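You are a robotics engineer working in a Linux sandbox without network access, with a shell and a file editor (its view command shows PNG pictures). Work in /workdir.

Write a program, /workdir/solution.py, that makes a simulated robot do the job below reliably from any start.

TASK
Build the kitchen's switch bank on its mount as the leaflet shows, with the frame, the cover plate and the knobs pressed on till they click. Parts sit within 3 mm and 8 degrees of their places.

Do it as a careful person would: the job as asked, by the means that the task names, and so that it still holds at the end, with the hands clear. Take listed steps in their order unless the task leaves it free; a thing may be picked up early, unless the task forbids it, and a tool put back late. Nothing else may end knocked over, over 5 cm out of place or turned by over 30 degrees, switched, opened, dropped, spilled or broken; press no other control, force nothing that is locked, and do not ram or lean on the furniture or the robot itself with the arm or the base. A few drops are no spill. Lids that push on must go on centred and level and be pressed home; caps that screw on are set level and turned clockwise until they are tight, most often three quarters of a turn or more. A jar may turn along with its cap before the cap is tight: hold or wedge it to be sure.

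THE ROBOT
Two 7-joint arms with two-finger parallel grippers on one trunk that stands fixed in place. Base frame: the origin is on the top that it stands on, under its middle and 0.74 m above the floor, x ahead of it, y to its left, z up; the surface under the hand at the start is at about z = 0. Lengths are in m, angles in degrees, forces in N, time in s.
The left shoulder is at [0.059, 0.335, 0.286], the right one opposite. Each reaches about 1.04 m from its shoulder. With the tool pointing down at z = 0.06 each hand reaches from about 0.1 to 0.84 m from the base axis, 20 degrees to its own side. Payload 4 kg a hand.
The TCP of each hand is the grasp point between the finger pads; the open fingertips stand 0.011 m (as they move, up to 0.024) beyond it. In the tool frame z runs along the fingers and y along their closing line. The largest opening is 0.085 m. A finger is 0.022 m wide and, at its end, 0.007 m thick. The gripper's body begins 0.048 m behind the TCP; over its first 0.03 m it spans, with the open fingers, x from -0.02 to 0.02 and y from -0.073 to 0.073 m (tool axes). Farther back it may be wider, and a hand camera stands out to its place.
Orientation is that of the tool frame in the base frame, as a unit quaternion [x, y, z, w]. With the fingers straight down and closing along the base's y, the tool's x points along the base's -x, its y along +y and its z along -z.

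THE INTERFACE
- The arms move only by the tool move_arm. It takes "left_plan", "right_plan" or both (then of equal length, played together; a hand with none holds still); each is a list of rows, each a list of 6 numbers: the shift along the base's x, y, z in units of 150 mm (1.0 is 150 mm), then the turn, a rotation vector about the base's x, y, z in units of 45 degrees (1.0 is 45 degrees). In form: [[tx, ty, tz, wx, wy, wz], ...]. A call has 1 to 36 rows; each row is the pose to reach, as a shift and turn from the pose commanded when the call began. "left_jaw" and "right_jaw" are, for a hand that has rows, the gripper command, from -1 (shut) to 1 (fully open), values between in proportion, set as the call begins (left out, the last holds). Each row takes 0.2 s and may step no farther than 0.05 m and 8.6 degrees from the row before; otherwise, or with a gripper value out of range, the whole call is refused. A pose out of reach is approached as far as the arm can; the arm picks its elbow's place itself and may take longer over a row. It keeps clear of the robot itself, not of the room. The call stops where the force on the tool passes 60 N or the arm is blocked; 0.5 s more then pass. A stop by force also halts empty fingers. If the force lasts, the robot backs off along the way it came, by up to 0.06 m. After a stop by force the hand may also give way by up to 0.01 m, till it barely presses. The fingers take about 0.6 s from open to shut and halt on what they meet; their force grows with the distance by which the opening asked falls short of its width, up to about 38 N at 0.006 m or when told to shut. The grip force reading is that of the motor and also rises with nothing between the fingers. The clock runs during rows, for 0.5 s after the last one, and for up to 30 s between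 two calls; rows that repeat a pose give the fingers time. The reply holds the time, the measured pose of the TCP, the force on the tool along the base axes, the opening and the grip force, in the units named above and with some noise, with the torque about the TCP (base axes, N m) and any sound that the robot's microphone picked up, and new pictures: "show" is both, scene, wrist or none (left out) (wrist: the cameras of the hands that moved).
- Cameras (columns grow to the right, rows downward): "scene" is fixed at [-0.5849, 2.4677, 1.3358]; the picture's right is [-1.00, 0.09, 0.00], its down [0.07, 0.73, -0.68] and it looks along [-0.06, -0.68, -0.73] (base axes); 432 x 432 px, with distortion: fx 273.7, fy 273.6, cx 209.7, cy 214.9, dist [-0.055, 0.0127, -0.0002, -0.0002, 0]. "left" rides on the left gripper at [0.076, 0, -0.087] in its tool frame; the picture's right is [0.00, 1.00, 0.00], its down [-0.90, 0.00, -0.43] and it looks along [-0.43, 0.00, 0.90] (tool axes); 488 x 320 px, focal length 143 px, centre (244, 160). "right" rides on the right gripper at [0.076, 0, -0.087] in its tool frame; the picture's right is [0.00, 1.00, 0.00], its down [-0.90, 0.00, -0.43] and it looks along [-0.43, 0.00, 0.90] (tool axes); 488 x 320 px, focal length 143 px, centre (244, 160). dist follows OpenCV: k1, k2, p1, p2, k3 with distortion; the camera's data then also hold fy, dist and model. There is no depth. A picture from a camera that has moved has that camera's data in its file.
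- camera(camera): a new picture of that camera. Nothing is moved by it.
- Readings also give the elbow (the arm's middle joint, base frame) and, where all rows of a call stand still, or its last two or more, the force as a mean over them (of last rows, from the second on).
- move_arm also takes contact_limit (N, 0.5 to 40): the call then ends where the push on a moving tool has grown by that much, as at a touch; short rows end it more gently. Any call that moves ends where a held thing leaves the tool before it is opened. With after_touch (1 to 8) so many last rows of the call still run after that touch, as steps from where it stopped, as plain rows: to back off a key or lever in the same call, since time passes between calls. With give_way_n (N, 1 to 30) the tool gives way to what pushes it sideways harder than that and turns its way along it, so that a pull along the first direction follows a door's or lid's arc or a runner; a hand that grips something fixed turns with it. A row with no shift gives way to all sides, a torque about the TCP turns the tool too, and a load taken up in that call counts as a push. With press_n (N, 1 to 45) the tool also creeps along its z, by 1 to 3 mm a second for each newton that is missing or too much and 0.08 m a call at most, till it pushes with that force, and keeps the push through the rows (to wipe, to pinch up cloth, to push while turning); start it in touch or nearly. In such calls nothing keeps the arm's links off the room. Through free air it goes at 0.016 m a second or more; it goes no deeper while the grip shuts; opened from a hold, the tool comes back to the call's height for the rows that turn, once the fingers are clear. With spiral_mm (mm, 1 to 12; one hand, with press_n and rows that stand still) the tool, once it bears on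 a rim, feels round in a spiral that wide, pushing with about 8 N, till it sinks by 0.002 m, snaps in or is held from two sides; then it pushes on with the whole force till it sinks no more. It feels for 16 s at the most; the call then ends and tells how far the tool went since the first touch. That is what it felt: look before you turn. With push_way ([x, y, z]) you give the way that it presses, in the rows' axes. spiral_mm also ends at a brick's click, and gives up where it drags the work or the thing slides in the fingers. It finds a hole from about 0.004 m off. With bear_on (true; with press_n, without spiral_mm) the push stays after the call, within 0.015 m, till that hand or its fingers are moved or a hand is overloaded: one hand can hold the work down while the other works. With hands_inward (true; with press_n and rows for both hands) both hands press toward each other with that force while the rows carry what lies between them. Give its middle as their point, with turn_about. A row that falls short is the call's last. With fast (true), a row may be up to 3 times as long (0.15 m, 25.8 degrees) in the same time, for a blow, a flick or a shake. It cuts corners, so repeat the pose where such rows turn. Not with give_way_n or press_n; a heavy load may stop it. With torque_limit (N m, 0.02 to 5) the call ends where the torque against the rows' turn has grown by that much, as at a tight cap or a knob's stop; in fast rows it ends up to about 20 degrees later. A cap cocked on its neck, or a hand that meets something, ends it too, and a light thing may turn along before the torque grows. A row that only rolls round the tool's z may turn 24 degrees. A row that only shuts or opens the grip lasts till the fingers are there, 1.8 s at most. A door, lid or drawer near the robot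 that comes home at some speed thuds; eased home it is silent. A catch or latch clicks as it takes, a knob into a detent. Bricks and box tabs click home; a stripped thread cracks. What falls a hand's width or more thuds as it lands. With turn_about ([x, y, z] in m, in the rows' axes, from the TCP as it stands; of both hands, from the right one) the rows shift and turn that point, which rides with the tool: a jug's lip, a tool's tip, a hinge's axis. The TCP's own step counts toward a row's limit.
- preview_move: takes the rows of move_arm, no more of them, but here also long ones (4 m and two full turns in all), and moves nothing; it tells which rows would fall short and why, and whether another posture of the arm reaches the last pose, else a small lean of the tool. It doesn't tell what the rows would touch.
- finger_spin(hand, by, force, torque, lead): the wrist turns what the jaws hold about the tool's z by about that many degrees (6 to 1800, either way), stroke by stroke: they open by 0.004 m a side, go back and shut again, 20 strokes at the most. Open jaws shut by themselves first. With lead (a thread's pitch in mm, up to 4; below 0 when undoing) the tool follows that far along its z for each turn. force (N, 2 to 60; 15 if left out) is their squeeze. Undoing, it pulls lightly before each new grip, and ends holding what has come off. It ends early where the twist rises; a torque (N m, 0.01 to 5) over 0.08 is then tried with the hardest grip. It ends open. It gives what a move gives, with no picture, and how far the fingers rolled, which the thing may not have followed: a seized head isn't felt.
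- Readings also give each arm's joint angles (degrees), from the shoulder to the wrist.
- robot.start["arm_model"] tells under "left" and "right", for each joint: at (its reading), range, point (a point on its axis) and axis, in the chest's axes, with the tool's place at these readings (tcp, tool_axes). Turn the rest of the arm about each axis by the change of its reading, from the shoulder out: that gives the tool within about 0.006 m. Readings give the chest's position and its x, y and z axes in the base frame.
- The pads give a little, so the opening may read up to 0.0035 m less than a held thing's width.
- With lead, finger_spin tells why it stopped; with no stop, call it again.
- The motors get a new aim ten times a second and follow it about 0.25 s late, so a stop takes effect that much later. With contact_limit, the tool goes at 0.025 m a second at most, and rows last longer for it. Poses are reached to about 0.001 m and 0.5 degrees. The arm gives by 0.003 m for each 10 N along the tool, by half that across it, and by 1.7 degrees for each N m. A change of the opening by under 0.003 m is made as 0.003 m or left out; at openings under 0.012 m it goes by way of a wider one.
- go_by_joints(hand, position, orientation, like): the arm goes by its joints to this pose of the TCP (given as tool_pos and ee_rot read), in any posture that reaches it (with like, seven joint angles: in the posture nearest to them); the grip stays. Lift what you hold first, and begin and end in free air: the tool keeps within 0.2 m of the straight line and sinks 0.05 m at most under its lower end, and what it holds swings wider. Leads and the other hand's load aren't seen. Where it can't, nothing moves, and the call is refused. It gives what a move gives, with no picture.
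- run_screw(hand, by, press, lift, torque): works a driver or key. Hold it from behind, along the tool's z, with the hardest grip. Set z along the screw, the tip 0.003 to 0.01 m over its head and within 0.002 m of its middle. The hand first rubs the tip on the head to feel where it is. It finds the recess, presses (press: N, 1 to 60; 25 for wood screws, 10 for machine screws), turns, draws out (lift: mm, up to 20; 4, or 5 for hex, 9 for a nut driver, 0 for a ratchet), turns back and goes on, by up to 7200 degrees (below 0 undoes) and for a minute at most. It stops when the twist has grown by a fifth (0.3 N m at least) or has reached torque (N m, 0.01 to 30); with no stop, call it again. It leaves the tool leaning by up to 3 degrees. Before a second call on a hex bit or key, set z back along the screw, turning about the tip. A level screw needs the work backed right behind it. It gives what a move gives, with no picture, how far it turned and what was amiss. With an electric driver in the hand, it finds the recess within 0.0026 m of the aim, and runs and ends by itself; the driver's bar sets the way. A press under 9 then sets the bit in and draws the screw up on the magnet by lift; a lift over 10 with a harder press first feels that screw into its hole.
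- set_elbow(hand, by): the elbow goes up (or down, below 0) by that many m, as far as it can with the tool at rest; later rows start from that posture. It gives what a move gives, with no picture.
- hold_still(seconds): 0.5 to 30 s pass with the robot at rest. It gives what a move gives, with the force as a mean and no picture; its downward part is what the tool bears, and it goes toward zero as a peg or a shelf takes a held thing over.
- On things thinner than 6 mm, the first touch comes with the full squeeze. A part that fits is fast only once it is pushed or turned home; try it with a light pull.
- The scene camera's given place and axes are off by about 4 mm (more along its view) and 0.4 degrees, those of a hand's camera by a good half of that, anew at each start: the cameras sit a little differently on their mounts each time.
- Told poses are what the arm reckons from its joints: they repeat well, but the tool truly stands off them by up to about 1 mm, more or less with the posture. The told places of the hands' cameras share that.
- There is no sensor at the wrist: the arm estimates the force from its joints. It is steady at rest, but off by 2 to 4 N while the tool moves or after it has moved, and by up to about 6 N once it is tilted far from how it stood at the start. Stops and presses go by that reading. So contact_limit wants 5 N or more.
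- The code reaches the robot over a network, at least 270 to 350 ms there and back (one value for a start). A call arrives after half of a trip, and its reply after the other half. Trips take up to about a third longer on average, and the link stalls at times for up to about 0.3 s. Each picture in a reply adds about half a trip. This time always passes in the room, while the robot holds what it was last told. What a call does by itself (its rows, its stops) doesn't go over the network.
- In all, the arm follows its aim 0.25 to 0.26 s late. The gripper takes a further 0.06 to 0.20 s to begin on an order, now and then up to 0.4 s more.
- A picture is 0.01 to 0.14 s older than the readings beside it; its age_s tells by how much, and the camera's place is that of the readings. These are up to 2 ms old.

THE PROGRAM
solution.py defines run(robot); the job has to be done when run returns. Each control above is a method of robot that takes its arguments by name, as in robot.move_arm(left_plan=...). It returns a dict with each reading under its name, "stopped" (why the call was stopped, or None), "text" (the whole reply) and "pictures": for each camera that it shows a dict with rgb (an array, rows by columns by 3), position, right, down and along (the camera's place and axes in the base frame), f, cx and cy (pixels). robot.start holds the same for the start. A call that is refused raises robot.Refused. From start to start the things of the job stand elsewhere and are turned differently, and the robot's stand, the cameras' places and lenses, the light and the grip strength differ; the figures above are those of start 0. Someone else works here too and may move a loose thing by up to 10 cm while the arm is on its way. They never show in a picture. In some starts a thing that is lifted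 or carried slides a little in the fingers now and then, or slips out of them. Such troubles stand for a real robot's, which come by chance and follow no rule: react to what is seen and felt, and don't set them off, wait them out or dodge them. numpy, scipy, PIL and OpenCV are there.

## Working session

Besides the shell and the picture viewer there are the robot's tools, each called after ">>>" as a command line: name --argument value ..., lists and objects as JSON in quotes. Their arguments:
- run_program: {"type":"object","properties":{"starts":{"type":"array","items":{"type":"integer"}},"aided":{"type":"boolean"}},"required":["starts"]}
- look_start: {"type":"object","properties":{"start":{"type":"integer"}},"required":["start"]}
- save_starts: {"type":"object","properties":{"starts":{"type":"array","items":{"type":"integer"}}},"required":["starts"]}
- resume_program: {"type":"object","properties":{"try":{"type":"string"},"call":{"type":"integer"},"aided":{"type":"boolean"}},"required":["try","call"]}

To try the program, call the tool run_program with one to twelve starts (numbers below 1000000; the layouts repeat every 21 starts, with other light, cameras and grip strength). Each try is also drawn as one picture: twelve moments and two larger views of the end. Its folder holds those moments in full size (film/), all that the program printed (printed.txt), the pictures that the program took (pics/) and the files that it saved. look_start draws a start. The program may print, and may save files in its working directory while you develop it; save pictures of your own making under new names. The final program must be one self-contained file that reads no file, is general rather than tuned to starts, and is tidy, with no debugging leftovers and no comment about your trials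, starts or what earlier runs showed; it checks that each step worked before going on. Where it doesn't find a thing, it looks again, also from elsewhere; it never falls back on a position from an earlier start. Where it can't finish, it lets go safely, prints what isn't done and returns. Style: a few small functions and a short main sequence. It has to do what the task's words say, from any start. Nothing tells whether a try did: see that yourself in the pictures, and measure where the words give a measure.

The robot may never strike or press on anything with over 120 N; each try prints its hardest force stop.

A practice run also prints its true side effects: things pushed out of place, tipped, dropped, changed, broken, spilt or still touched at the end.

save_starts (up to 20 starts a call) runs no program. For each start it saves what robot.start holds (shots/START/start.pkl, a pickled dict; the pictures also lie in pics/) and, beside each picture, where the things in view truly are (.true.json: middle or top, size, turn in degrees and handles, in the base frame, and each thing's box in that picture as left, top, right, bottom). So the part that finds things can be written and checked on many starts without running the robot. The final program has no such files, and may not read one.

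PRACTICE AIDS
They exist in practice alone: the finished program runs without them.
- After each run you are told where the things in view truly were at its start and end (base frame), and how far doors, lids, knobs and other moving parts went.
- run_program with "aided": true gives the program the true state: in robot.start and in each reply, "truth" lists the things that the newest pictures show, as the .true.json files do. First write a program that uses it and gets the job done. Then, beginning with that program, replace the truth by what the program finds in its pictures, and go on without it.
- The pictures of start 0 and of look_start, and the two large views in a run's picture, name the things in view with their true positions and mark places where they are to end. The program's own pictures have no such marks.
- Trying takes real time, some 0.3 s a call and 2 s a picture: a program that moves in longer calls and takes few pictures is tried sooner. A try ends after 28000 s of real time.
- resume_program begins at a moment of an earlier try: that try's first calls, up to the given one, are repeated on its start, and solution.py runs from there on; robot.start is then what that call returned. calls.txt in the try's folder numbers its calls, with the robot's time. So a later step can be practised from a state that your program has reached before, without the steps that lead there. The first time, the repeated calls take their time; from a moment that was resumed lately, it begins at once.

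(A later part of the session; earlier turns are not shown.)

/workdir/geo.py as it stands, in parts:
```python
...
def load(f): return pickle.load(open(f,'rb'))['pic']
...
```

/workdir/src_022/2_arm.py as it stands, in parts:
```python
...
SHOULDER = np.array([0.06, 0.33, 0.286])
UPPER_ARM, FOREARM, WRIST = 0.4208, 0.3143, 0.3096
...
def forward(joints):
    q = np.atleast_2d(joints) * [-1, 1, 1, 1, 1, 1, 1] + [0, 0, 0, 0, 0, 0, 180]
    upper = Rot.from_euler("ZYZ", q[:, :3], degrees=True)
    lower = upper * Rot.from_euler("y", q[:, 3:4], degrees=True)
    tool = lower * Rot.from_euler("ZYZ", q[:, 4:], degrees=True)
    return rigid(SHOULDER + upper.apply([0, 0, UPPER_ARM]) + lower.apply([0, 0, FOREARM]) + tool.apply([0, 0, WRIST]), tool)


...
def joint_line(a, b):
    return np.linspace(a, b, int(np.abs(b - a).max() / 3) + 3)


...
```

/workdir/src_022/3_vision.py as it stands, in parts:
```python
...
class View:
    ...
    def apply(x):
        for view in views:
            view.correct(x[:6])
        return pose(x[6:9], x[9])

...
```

```bash
cd /workdir && cat > t_ref4.py <<'E'
from lib import *
data=pickle.load(open('ref.pk','rb'))
def links(line):
    q=np.atleast_2d(line)*[-1,1,1,1,1,1,1]; up=Rot.from_euler('ZYZ',q[:,:3],degrees=True); lo=up*Rot.from_euler('y',q[:,3:4],degrees=True)
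    e=SHOULDER+up.apply([0,0,UPPER_ARM]); w=e+lo.apply([0,0,FOREARM]); return e,w
def pts(Q):
    e,w=links(Q); s=np.linspace(0,1,30)[:,None,None]; t=forward(Q)[:,:3,3]
    return np.concatenate([SHOULDER+s*(e-SHOULDER),e+s*(w-e),w+s*(t-w)*.6])
ok=[d for d in data if not d[4]]; P=pts(np.array([d[6] for d in ok])); r=norm(P[...,:2],axis=-1)
for z in np.arange(.1,.8,.05):
    m=(P[...,2]>z)&(P[...,2]<z+.05); print(round(z,2),np.unique((r[m]*1e3).round())[:6])
seen=set()
for d in data:
    if d[4]:
        P=pts(joint_line(d[2],d[3])).reshape(-1,3); r=norm(P[:,:2],axis=1); k=(d[0],d[1])
        if r.min()<.07 and k not in seen: seen.add(k); seen.add((k,round(P[r<.07,2].min(),2)))
print(sorted(float(x[1]) for x in seen if isinstance(x[0],tuple)))
import json
p=json.load(open('start0/pics/000_scene.json')); im=cv2.imread('runs/023_start0/film/'+sorted(__import__('os').listdir('runs/023_start0/film'))[0]); print(im.shape)
cv2.imwrite('v/a.png',cv2.resize(cv2.imread('shots/0/pics/000_scene.png')[60:330,180:432],None,fx=3,fy=3,interpolation=cv2.INTER_CUBIC))
E
OMP_NUM_THREADS=1 python t_ref4.py | cut -c1-500
```

```text
0.1 [396. 428. 430. 433. 436. 439.]
0.15 [102. 109. 118. 120. 121. 122.]
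0.2 [ 97.  98.  99. 100. 101. 104.]
0.25 [ 97.  98.  99. 100. 101. 102.]
0.3 [93. 94. 96. 97. 98. 99.]
0.35 [66. 71. 72. 78. 79. 80.]
0.4 [35. 36. 37. 39. 40. 42.]
0.45 [25. 29. 30. 31. 32. 33.]
0.5 [ 3.  4.  8.  9. 10. 13.]
0.55 [ 5.  6.  7.  8.  9. 10.]
0.6 [ 8. 11. 12. 15. 19. 20.]
0.65 [84. 85. 86. 87. 88. 91.]
0.7 [211. 213. 215. 216. 220. 225.]
0.75 [415. 418. 423. 427. 431. 436.]
[0.37, 0.37, 0.37, 0.37, 0.37, 0.38, 0.4, 0.4, 0.4, 0.4, 0.41, 0.41, 0.43, 0.44, 0.45, 0.45, 0.45, 0.45, 0.46, 0.46, 0.46, 0.46, 0.46, 0.46, 0.46, 0.46, 0.46, 0.46, 0.46, 0.46, 0.46, 0.46, 0.46, 0.46, 0.46, 0.46, 0.46, 0.46, 0.46, 0.46, 0.46, 0.46, 0.46, 0.48, 0.48, 0.48, 0.48, 0.48, 0.48, 0.48, 0.48, 0.48, 0.49, 0.49, 0.49, 0.49, 0.49, 0.49, 0.49, 0.49, 0.49, 0.49, 0.49, 0.5, 0.5, 0.5, 0.5, 0.5, 0.5, 0.5, 0.51, 0.51, 0.51, 0.51, 0.51, 0.51, 0.51, 0.51, 0.51, 0.51, 0.51, 0.51, 0.51, 0.51, 0.52, 
(400, 640, 3)
```

View /workdir/v/a.png

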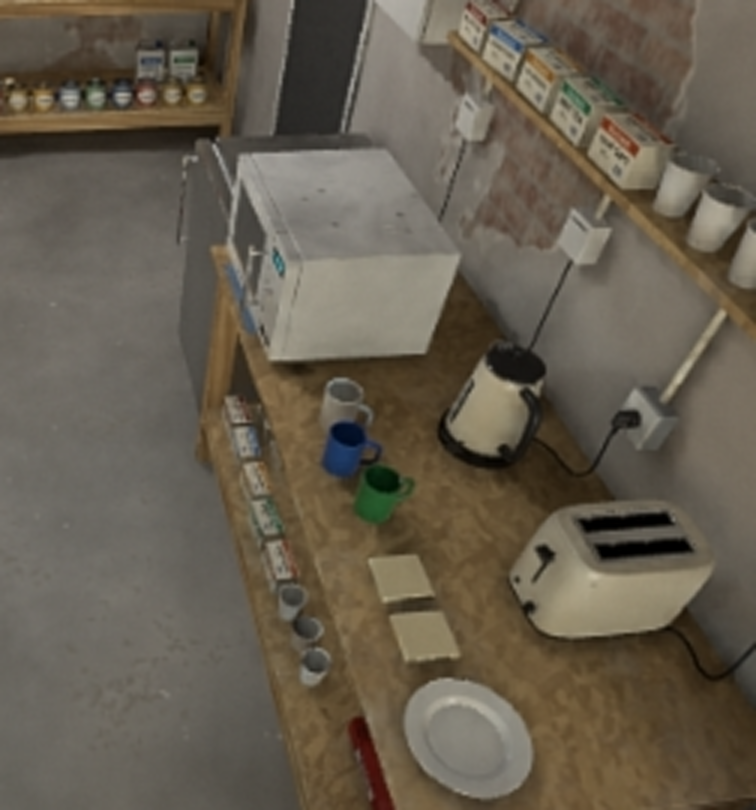

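```bash
cd /workdir && ls runs/023_start6/film | head -20 | tr '\n' ' '; python - <<'E'
import cv2,glob,numpy as np
fs=sorted(glob.glob('/workdir/runs/023_start6/film/*'))
ims=[cv2.imread(f) for f in (fs[0],fs[7],fs[9],fs[10])]
print([i.shape for i in ims])
cv2.imwrite('/workdir/v/a.png',np.vstack([np.hstack([cv2.resize(i,None,fx=1.2,fy=1.2) for i in ims[k:k+2]]) for k in (0,2)]))
E
```

```text
00_0s.png 01_82s.png 02_273s.png 03_595s.png 04_1055s.png 05_1613s.png 06_2221s.png 07_3376s.png 08_3942s.png 09_4616s.png 10_5683s.png 11_6570s.png [(400, 640, 3), (400, 640, 3), (400, 640, 3), (400, 640, 3)]
```

View /workdir/v/a.png

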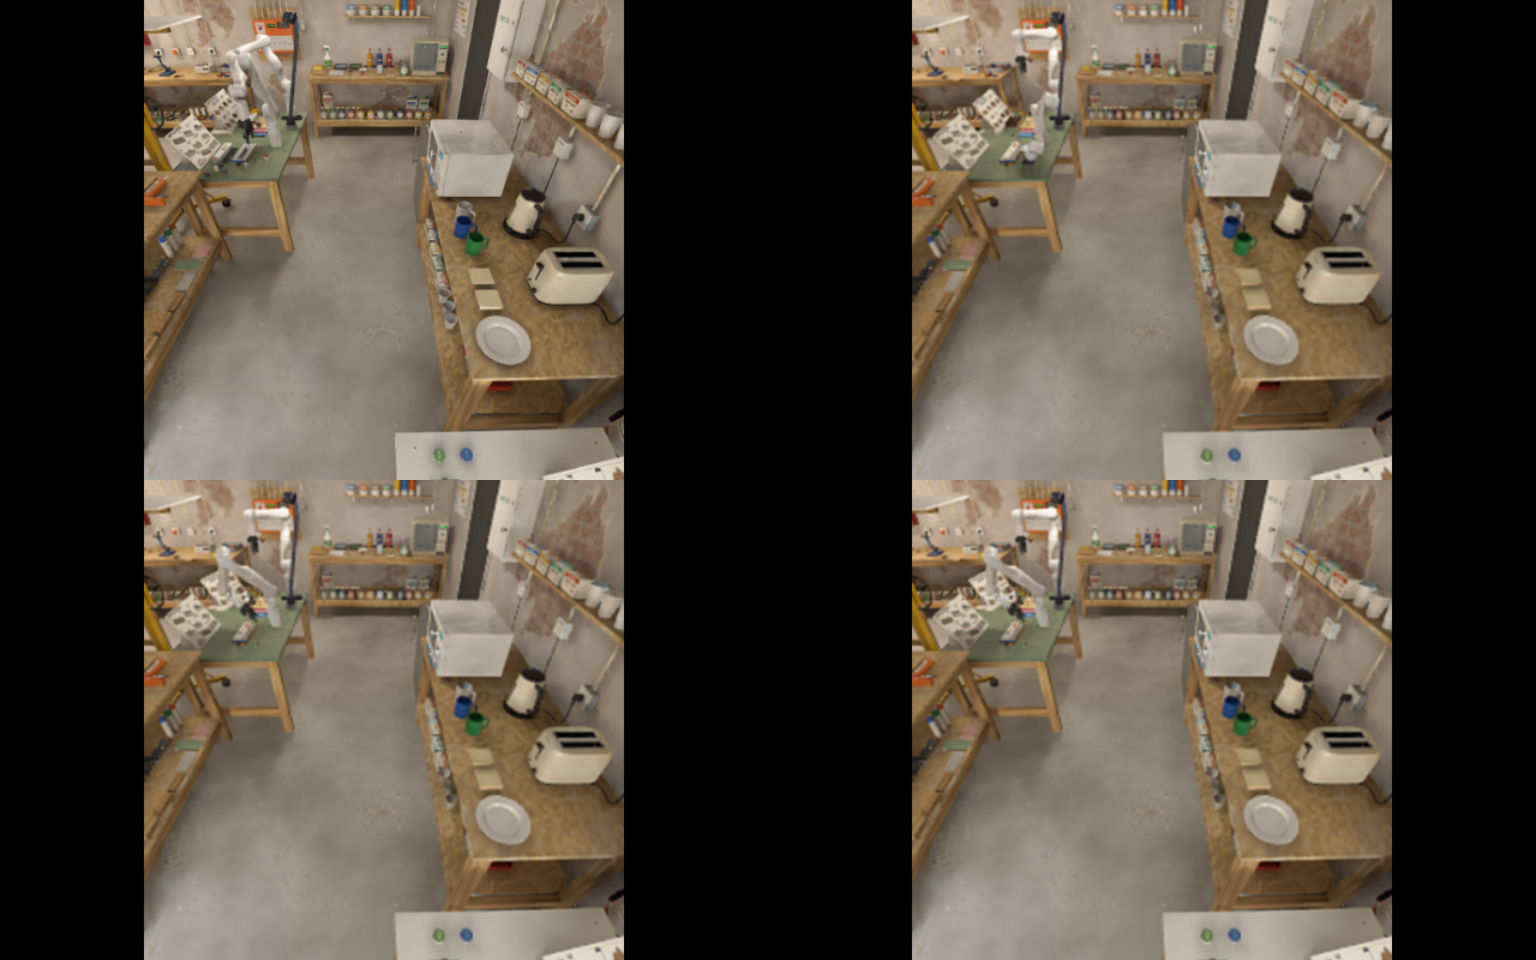

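```bash
cd /workdir && python - <<'E'
import cv2,json,numpy as np
ims=[]
for s in (0,2,4,7,11,13):
    p=json.load(open(f'shots/{s}/pics/000_scene.json')); im=cv2.imread(f'shots/{s}/pics/000_scene.png')
    R=np.array([p['right'],p['down'],p['along']]); K=np.array([[p['f'],0,p['cx']],[0,p.get('fy',p['f']),p['cy']],[0,0,1]])
    def pr(P): return cv2.projectPoints((np.array(P,float)-p['position'])@R.T,np.zeros(3),np.zeros(3),K,np.array(p.get('dist',[0]*5),float))[0][:,0]
    c=pr([(0,0,.5)])[0]; sc=4; big=cv2.resize(im,None,fx=sc,fy=sc,interpolation=cv2.INTER_CUBIC)
    for x,col in ((0,(0,0,255)),(-.1,(0,255,0))):
        for u in pr([(x,0,z) for z in np.arange(0,1.01,.1)]): cv2.circle(big,tuple(np.int32(u*sc)),2,col,-1)
    big=cv2.copyMakeBorder(big,400,400,400,400,0); x,y=np.int32(c*sc)+400
    ims.append(big[y-320:y+300,x-125:x+125]); print(s,np.round(p['position'],2))
cv2.imwrite('v/a.png',np.hstack(ims))
E
```

```text
0 [-0.58  2.47  1.34]
2 [-0.99  2.16  1.5 ]
4 [-1.32 -0.06  1.36]
7 [-1.32  2.77  1.31]
11 [-1.28  2.65  1.41]
13 [-1.2   2.56  1.14]
```

View /workdir/v/a.png

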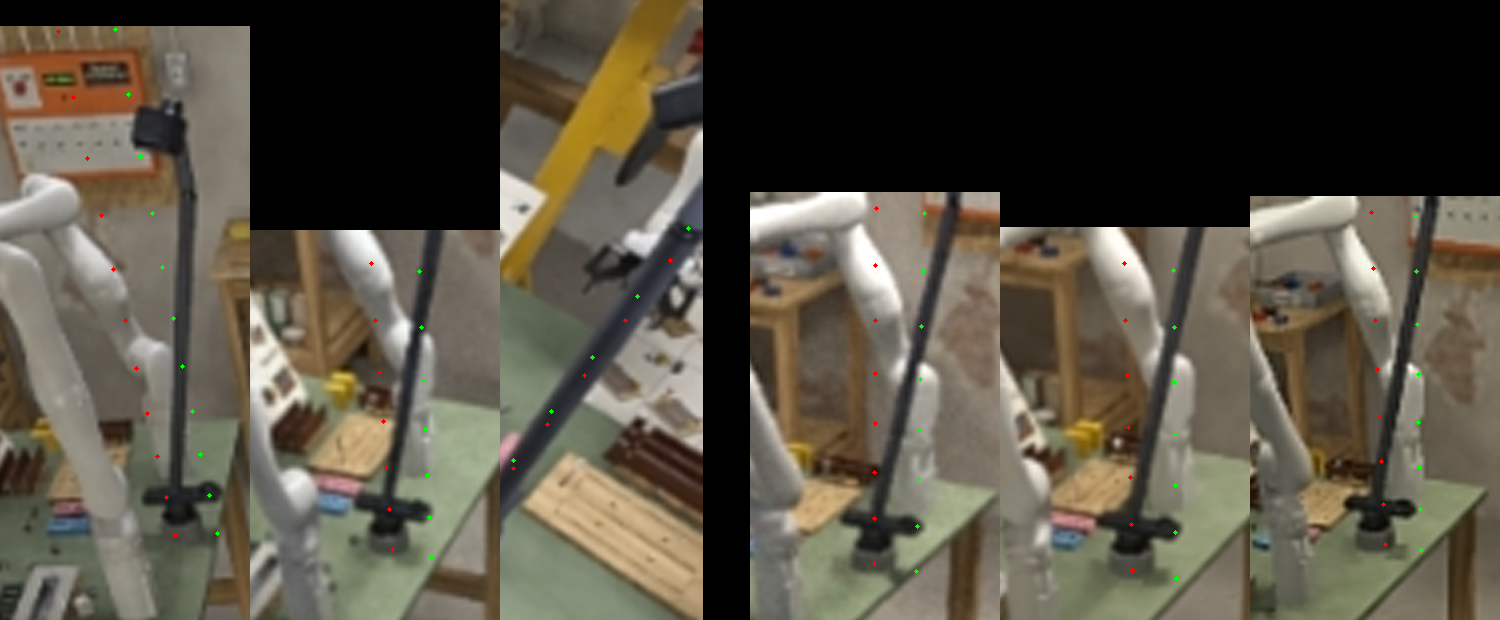

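```bash
cd /workdir; wc -l src/*.py; cat src/1_shapes.py
```

```text
  262 src/1_shapes.py
  197 src/2_arm.py
  202 src/3_vision.py
  189 src/4_find.py
  171 src/5_grasp.py
  154 src/6_bench.py
  298 src/7_work.py
 1473 total
"""Build the kitchen's switch bank: frame, modules, cover plate and knobs, with the left hand and its camera.

Poses are 4 x 4 matrices in the base frame; lengths are in m unless a name or a docstring says mm.
"""
from contextlib import suppress
from dataclasses import dataclass, replace
from functools import lru_cache
from itertools import accumulate, islice, product

import cv2
import numpy as np
from numpy.linalg import inv, norm
from scipy import ndimage
from scipy.optimize import least_squares
from scipy.spatial.transform import Rotation as Rot

MM = 1e-3
PITCH = 26 * MM
DOWN = (0, 0, -1)


class Trouble(Exception):
    """A step did not work."""


# ---------------------------------------------------------------- poses and shapes

def pose(xyz=(0, 0, 0), yaw=0.0, pitch=0.0, roll=0.0):
    return rigid(xyz, Rot.from_euler("ZYX", [yaw, pitch, roll], degrees=True))


def rigid(xyz, rot):
    out = np.tile(np.eye(4), np.shape(xyz)[:-1] + (1, 1))
    out[..., :3, :3], out[..., :3, 3] = rot.as_matrix(), xyz
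    return out


def twist(six):
    return rigid(six[:3], Rot.from_rotvec(six[3:]))


def turn_of(at):
    return Rot.from_matrix(at[..., :3, :3])


def yaw_of(at):
    return np.degrees(np.arctan2(at[1, 0], at[0, 0]))


def moved(at, points):
    return points @ np.swapaxes(at[..., :3, :3], -1, -2) + at[..., None, :3, 3]


def raised(at, by):
    return pose((0, 0, by)) @ at


def apart(a, b):
    return norm(a[:3, 3] - b[:3, 3])


@dataclass
class Box:
    """A box with its edges rounded by a radius."""
    at: np.ndarray
    half: np.ndarray
    radius: float = 0.0

    def put(self, at):
        return Box(at @ self.at, self.half, self.radius)

    def local(self, points):
        return (points - self.at[:3, 3]) @ self.at[:3, :3]

    def distance(self, points):
        d = np.abs(self.local(points)) - self.half
        return norm(np.maximum(d, 0), axis=-1) + np.minimum(d.max(-1), 0) - self.radius

    def hides(self, points, eye, margin):
        start = self.local(points)
        ray = self.local(eye) - start + 1e-12
        half = self.half + self.radius + margin
        a, b = (-half - start) / ray, (half - start) / ray
        return np.minimum(np.maximum(a, b).min(-1), 1) > np.maximum(np.minimum(a, b).max(-1), 0)

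    @property
    def corners(self):
        return moved(self.at, self.half * list(product((-1, 1), repeat=3)))

    def skin(self, step):
        ticks = [np.linspace(-h, h, int(np.ceil(2 * h / step)) + 1) for h in self.half]
        grid = np.array(list(product(*ticks)))
        points = moved(self.at, grid[(np.abs(grid) >= self.half - 1e-9).any(1)])
        return np.c_[points, np.full(len(points), self.radius)]


def block(wide, long, low, high, x=0, y=0, radius=0):
    """A box from sizes in mm."""
    return Box(pose(np.array([x, y, (low + high) / 2]) * MM), np.array([wide, long, high - low]) * MM / 2, radius * MM)


def edge(a, b, face1, face2, smooth=False):
    """Samples of an edge given in mm: point, direction, the normals of its two faces, and if it shows only as a silhouette."""
    a, b = np.array(a, float), np.array(b, float)
    length = norm(b - a)
    count = max(1, round(length / (2.5 if length < 60 else 4)))
    points = a + (np.arange(count)[:, None] + 0.5) / count * (b - a)
    return np.c_[points * MM, np.tile([*(b - a) / length, *face1, *face2, smooth], (count, 1))]


def oblong(wide, long, x=0, y=0):
    return np.array([(-1, -1), (1, -1), (1, 1), (-1, 1)]) * (wide / 2, long / 2) + (x, y)


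def ring(radius, x=0, y=0):
    angle = np.linspace(0, 2 * np.pi, 24 if radius > 5 else 10, endpoint=False)
    return radius / np.cos(np.pi / len(angle)) * np.c_[np.cos(angle), np.sin(angle)] + (x, y)


def mark(outline, z, face=(0, 0, 1)):
    """The edges of a figure on a level face."""
    return np.vstack([edge((*a, z), (*b, z), face, face) for a, b in zip(outline, np.roll(outline, -1, 0))])


def prism(outline, low, high):
    following = np.roll(outline, -1, 0)
    sides = [(b[1] - a[1], a[0] - b[0], 0) / norm(b - a) for a, b in zip(outline, following)]
    edges = []
    for i, (a, b) in enumerate(zip(outline, following)):
        edges += [edge((*a, high), (*b, high), sides[i], (0, 0, 1)), edge((*a, low), (*b, low), sides[i], (0, 0, -1)),
                  edge((*a, low), (*a, high), sides[i], sides[i - 1], len(outline) > 4)]
    return np.vstack(edges)


@dataclass
class Shape:
    """What a kind of thing looks like, with its origin under its middle and its length along y."""
    edges: np.ndarray
    boxes: list


def make_shapes():
    slots = (np.arange(8) - 3.5) * PITCH / MM
    module = [prism(oblong(21.6, 27.6), 1, 23), prism(oblong(23.6, 31.6), 22.5, 31)]
    module_boxes = [block(21.6, 27.6, 0, 23), block(24, 32, 23, 31)]
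    knob_boxes = [block(19.4, 8, 0, 13.5), block(8, 19.4, 0, 13.5), block(14.8, 14.8, 0, 13.5)]
    cover_holes = [oblong(25.3, 19.4, y=y) for y in slots[:4]] + [ring(3.8, y=y) for y in slots[4:]]
    switch = Shape(np.vstack(module + [mark(oblong(18, 24), 32), mark(oblong(16, 22), 38)]), module_boxes + [block(16, 22, 31, 37.5)])
    return {
        "mount": Shape(np.vstack([mark(oblong(104, 292), 40), mark(oblong(38, 214), 40),
                                  edge((-52, 132, 40), (52, 132, 40), (0, 0, 1), (0, 0, 1))]
                                 + [mark(ring(3.2, x, y), 40) for x in (-41, 41) for y in (-134, 122)]),
                       [block(104, 292, 0, 40), block(14, 24, 8, 26, y=156), block(4, 4, 40, 50, y=114), block(4, 4, 40, 50, y=-114)]),
        "frame": Shape(np.vstack([mark(oblong(48, 244), 8)] + [mark(oblong(29, 23, y=y), 8) for y in slots]
                                 + [mark(ring(3.4, y=y), 8) for y in (-114, 114)]),
                       [block(9.5, 244, 0, 8, x=x) for x in (-19.25, 19.25)] + [block(48, 19.5, 0, 8, y=y) for y in (-112.25, 112.25)]),
        "cover": Shape(np.vstack([prism(oblong(57, 253), 0, 21)] + [mark(hole, 21) for hole in cover_holes]), [block(57, 253, 0, 21)]),
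        "upset cover": Shape(np.vstack([prism(oblong(57, 253), 0, 21)] + [mark(hole, 18.5, DOWN) for hole in cover_holes]),
                             [block(57, 253, 18.5, 21)] + [block(3, 253, 0, 21, x=x) for x in (-27, 27)]),
        "leaflet": Shape(np.vstack([edge((0, -210, 1), (0, 210, 1), (0, 0, 1), (0, 0, 1))]
                                   + [edge((0, y, 0), (87, y, 120), (0, 0, 1), (0, 0, 1)) for y in (-210, 210)]),
                         [block(long, 436, -100, 0, x=330 - long / 2, radius=radius).put(pose(pitch=-54)) for long, radius in ((330, 0), (210, 20))]),
        "dimmer": Shape(np.vstack(module + [prism(ring(2.8), 31, 42)]), module_boxes + [block(4.4, 4.4, 31, 44)]),
        "white": switch, "red": switch, "orange": switch,
        "knob": Shape(mark(ring(10.2), 13.5), knob_boxes),
        "upset knob": Shape(prism(ring(10.2), 0, 13.5), knob_boxes),
        "lump": Shape(np.zeros((0, 13)), [block(42, 18, 0, 22), block(18, 42, 0, 22), block(32, 32, 0, 22)]),
        "long lump": Shape(np.zeros((0, 13)), [block(52, 248, 0, 22)]),
    }


SHAPES = make_shapes()
MODULES = ("dimmer", "white", "red", "orange")
LONG_PARTS = ("cover", "frame")
LUMPS = ("lump", "long lump")
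RESTS = {"upright": {}, "flat": {"pitch": 87}, "edgeways": {"roll": 84}, "head down": {"roll": 180}}


@dataclass(eq=False)
class Thing:
    """A thing, its pose and the way it rests; a lump is a dropped part whose pose isn't made out."""
    kind: str
    at: np.ndarray
    rest: str = "upright"

    def put(self, at):
        return replace(self, at=at @ self.at)

    @property
    def shape(self):
        return self.upset and SHAPES.get("upset " + self.kind) or SHAPES[self.kind]

    @property
    def boxes(self):
        return [box.put(self.at) for box in self.shape.boxes]

    @property
    def corners(self):
        return np.vstack([box.corners for box in self.boxes])

    @property
    def upset(self):
        return self.rest != "upright" or self.kind in LUMPS

    @property
    def long(self):
        return self.kind in (*LONG_PARTS, "long lump")

    @property
    def footing(self):
        """The level pose under its middle."""
        return self.at @ inv(resting(self.kind, self.rest).at)


@lru_cache
def resting(kind, rest):
    """A part as it rests on the table with its middle over the origin; head down, a dimmer tilts and the frame looks the same."""
    turn = {("dimmer", "head down"): {"roll": 139}, ("frame", "head down"): {}}.get((kind, rest), RESTS[rest])
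    thing = Thing(kind, pose(**turn), rest)
    low, high = thing.corners.min(0), thing.corners.max(0)
    return thing.put(pose(-np.r_[(low + high)[:2] / 2, low[2]])) if turn else thing


def boxes_of(things):
    return [box for thing in things for box in thing.boxes]


def fingertip(opening):
    """How far the fingertips stand beyond the TCP."""
    return np.sqrt(0.0575 ** 2 - (opening / 2 - 0.0057) ** 2) - 0.033


def hand_boxes(opening):
    """The fingers with their links, the palm, the camera and the wrist, in the tool frame."""
    def link(a, b, wide):
        (y, z), (dy, dz) = np.add(a, b) / 2, np.subtract(b, a)
        return Box(pose((0, y * MM, z * MM), roll=np.degrees(np.arctan2(dz, dy))), np.array([wide / 2, np.hypot(dy, dz) / 2 + 4, 6]) * MM)

    h, tip = opening / 2 / MM, fingertip(opening) / MM
    inner, outer = (h + 7.5, tip - 45), (h + 25.5, tip - 51)
    finger = [block(22, 7.5, tip - 38, tip, y=h + 3.75), block(16, 6, tip - 40, tip - 7, y=h + 10.5),
              link(inner, outer, 27), link((13, -77), inner, 37), link(outer, (61, -62 - h * 0.6), 22)]
    return finger + [box.put(pose(yaw=180)) for box in finger] + [
        block(30, 70, -105, -51), block(22, 32, -126, -87, x=-46), block(32, 34, -118, -85, x=81),
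        block(42, 92, -166, -134, x=56), block(0, 0, -200, -125, radius=39), block(0, 0, -315, -200, radius=48)]


@lru_cache
def hand_points(opening_mm):
    return np.vstack([box.skin(0.012 if box.half.min() < 0.01 else 0.02) for box in hand_boxes(opening_mm * MM)])


def gaps(tools, points, obstacles):
    """For each pose of the tool and each obstacle, the least gap to the tool's points (x, y, z, radius)."""
    world = moved(np.asarray(tools), points[:, :3])
    low, high = world.min((0, 1)) - 0.12, world.max((0, 1)) + 0.12
    gap = np.full((len(world), len(obstacles)), 0.05)
    for i, box in enumerate(obstacles):
        if (np.abs(box.at[:3, 3] - (low + high) / 2) < (high - low) / 2 + np.abs(box.at[:3, :3]) @ box.half).all():
            gap[:, i] = (box.distance(world) - points[:, 3]).min(1)
    return gap
```

```bash
cd /workdir; cat src/2_arm.py
```

```text
# ---------------------------------------------------------------- the left arm

SHOULDER = np.array([0.06, 0.33, 0.286])
UPPER_ARM, FOREARM, WRIST = 0.4208, 0.3143, 0.3096
JOINT_END = np.array([175, 126, 175, 145, 175, 117, 175])
ROBOT_BOXES = [block(0, 0, 0, 230, 60, 330, 48), block(0, 0, 230, 300, 60, 330, 66), block(0, 0, 0, 30, radius=51),
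               block(154, 66, 65, 122), block(0, 0, 0, 1000, radius=30)]
TABLE = block(3000, 3000, -100, 0)
THINNEST = 10 * MM


def tool_pose(xyz, yaw, lean):
    """Fingers down, closing on a level line; the wrist leans toward yaw, which tips the camera over the work."""
    return pose(xyz, yaw, 180 + lean)


def forward(joints):
    q = np.atleast_2d(joints) * [-1, 1, 1, 1, 1, 1, 1] + [0, 0, 0, 0, 0, 0, 180]
    upper = Rot.from_euler("ZYZ", q[:, :3], degrees=True)
    lower = upper * Rot.from_euler("y", q[:, 3:4], degrees=True)
    tool = lower * Rot.from_euler("ZYZ", q[:, 4:], degrees=True)
    return rigid(SHOULDER + upper.apply([0, 0, UPPER_ARM]) + lower.apply([0, 0, FOREARM]) + tool.apply([0, 0, WRIST]), tool)


def wrist_of(tool):
    return tool[:3, 3] - WRIST * tool[:3, 2] - SHOULDER


def in_reach(tool):
    return 0.251 < norm(wrist_of(tool)) < 0.715


def postures(tool):
    """Joint angles with the elbow up that reach this pose, and how awkward each set is."""
    if not in_reach(tool):
        return np.zeros((0, 7)), np.zeros(0)
    wrist = wrist_of(tool)
    span = norm(wrist)
    elbow = np.arccos((span ** 2 - UPPER_ARM ** 2 - FOREARM ** 2) / (2 * UPPER_ARM * FOREARM))
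    rise = np.arccos((span ** 2 + UPPER_ARM ** 2 - FOREARM ** 2) / (2 * UPPER_ARM * span))
    swivel = np.radians(np.arange(-50, 51, 10))
    upper = (Rot.from_rotvec(swivel[:, None] * wrist / span)
             * Rot.from_euler("ZY", [np.arctan2(wrist[1], wrist[0]), np.arccos(wrist[2] / span) - rise + 1e-5]))
    hand = (upper * Rot.from_euler("y", elbow)).inv() * turn_of(tool) * Rot.from_euler("z", np.pi)
    q = np.degrees(np.c_[upper.as_euler("ZYZ") * [-1, 1, 1], np.full(len(swivel), elbow), hand.as_euler("ZYZ")])
    room = np.delete(JOINT_END - np.abs(q), 3, 1)
    fold = (span - 0.2433) / MM - 10 * np.sin(np.radians(q[:, 2]))
    cramped = np.c_[35 - room, 28 - q[:, 5], 4 * (9 - fold)].clip(0)
    behind_mast = max(0, -90 - np.degrees(np.arctan2(wrist[1], wrist[0])))
    cost = (swivel / 0.7) ** 2 + (cramped ** 2).sum(1) / 150 + (behind_mast / 15) ** 2
    usable = (room.min(1) > 8) & (fold > 2)
    return q[usable], cost[usable]


def posture_for(tool, near, weight=1 / 60):
    """The best posture for this pose, coming from the posture near, and its cost."""
    q, cost = postures(tool)
    if not len(q):
        return None, np.inf
    cost = cost + weight * norm(q - near, axis=1)
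    return q[cost.argmin()], cost.min()


def joint_line(a, b):
    return np.linspace(a, b, int(np.abs(b - a).max() / 3) + 3)


def legs(a, b):
    """Split a move by the joints till each piece is short and stays near the straight line."""
    path = forward(joint_line(a, b))[:, :3, 3]
    off = path - np.linspace(path[0], path[-1], len(path))
    if norm(off, axis=1).max() < 0.12 and path[:, 2].min() > path[[0, -1], 2].min() - 0.03 and np.abs(b - a).max() < 160:
        return [b]
    return legs(a, (a + b) / 2) + legs((a + b) / 2, b)


class Hand:
    """The left hand: where it is, where it was told to be, and what it holds."""

    def __init__(self, robot):
        self.robot = robot
        self.load = None
        self.clicks = 0
        self.camera_error = np.zeros(6)
        self.note(robot.start)
        self.aim = self.at

    def note(self, reply):
        self.reply = reply
        self.at = rigid(reply["left_tool_pos"], Rot.from_quat(reply["left_ee_rot"]))
        self.joints = np.array(reply["left_joint angles"])
        self.opening = reply["left_grip_width"]
        self.clicks += "snap" in str(reply.get("heard"))

    def move(self, *targets, opening=None, step=0.03, rest=0, **options):
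        """Go straight through these poses; tells whether the move ran to its end."""
        rows, last = [], np.zeros(6)
        for target in targets:
            row = np.r_[target[:3, 3] - self.aim[:3, 3], (turn_of(target) * turn_of(self.aim).inv()).as_rotvec(degrees=True)]
            count = int(max(norm((row - last)[:3]) / step, norm((row - last)[3:]) / 7)) + 1
            rows += np.linspace(last, row, count + 1)[1:].tolist()
            last = row
        rows = np.array(rows + rows[-1:] * rest) / [0.15, 0.15, 0.15, 45, 45, 45]
        if opening is not None:
            options["left_jaw"] = float(np.clip(opening / 0.0425 - 1, -1, 1))
        self.note(self.robot.move_arm(left_plan=rows.tolist(), **options))
        done = not self.reply["stopped"] and "out of reach" not in self.reply["text"]
        self.aim = targets[-1] if done and "press_n" not in options else self.at
        return done

    def feel(self, *targets, limit):
        """Go through these poses till the hand meets a force, which counts when it repeats; tells whether the hand arrived."""
        stop = None
        while not self.move(*targets, contact_limit=limit) and (stop is None or apart(self.at, stop) > 1.5 * MM):
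            stop, targets = self.at, targets[-1:]
        return apart(self.at, targets[-1]) < 3 * MM

    def grip(self, opening):
        self.move(self.aim, opening=opening, rest=3)

    def points(self):
        held = [box.skin(0.015) for box in self.load.boxes] if self.load else []
        return np.vstack([hand_points(round(self.opening / MM))] + held)

    def routes(self, goal, obstacles):
        """Ways by the joints to the posture goal that keep clear of the obstacles: chains grow from both ends till they meet."""
        points, ends = self.points(), np.array([self.joints, goal])
        at_ends = gaps(forward(ends), points, obstacles)

        def clear(a, b):
            line = joint_line(a, b)
            needed = np.minimum((at_ends + (0.4 * norm(line[:, None] - ends, axis=2)[..., None] - 2) * MM).min(1), 15 * MM)
            return all((gaps(forward(line[part]), points, obstacles) > needed[part]).all() for part in ([len(line) // 2], slice(None)))

        def tightened(chain):
            if len(chain) < 2:
                return []
            reach = next(i for i in range(len(chain) - 1, 0, -1) if i == 1 or clear(chain[0], chain[i]))
            return legs(chain[0], chain[reach]) + tightened(chain[reach:])

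        if clear(self.joints, goal):
            yield legs(self.joints, goal)
        chains, dice = ([[self.joints]], [[goal]]), np.random.default_rng(0)
        for count in range(1500):
            own, other = chains[count % 2], chains[1 - count % 2]
            chain, stray = own[dice.integers(len(own))], min(1, 0.1 + count / 80)
            at = forward(chain[-1])[0]
            shift, turn = dice.normal((0, 0, 0.02), stray * np.array([0.08, 0.08, 0.04])), dice.normal(0, stray * np.array([6, 6, 30]))
            via = posture_for(rigid(at[:3, 3] + shift, Rot.from_rotvec(turn, degrees=True) * turn_of(at)), chain[-1], 1 / 5)[0]
            if via is not None and clear(chain[-1], via):
                own.append(chain + [via])
                nearest = min(other, key=lambda far: norm(far[-1] - via))
                if clear(via, nearest[-1]):
                    yield tightened((own[-1] + nearest[::-1])[::-1 if count % 2 else 1])

    def travel(self, target, obstacles, goal=None):
        """Go to a pose in free air by the joints."""
        goal = posture_for(target, self.joints)[0] if goal is None else goal
        for _ in range(3 if goal is not None else 0):
            for route in islice(self.routes(goal, obstacles), 6):
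                start = self.joints
                try:
                    for q, at in zip(route, [*forward(route)[:-1], target]):
                        self.go_by_joints(at, q)
                    return
                except self.robot.Refused:
                    if start is not self.joints:
                        break
            else:
                break
        raise Trouble("no clear way for the arm")

    def go_by_joints(self, at, q):
        self.note(self.robot.go_by_joints(hand="left", position=at[:3, 3].tolist(),
                                          orientation=turn_of(at).as_quat().tolist(), like=q.tolist()))
        self.aim = self.at if self.reply["stopped"] else at
        if self.reply["stopped"]:
            self.move(raised(self.at, 0.03))
            self.check_load()
            raise Trouble("the arm was stopped on its way")

    def check_load(self):
        if self.load and self.opening < THINNEST:
            self.load = None
            raise Trouble("it slipped out of the fingers")

    def look(self, earlier=None):
        self.move(self.aim, show="wrist")
        return View(self, earlier)


def park_right_arm(robot):
    start = np.array(robot.start["right_tool_pos"])
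    rows = np.vstack([np.linspace(start, [start[0], start[1], 0.38], 6), np.linspace([start[0], start[1], 0.38], [0.36, -0.42, 0.38], 16)])
    robot.move_arm(right_plan=np.c_[(rows - start) / 0.15, np.zeros((len(rows), 3))].tolist())
```

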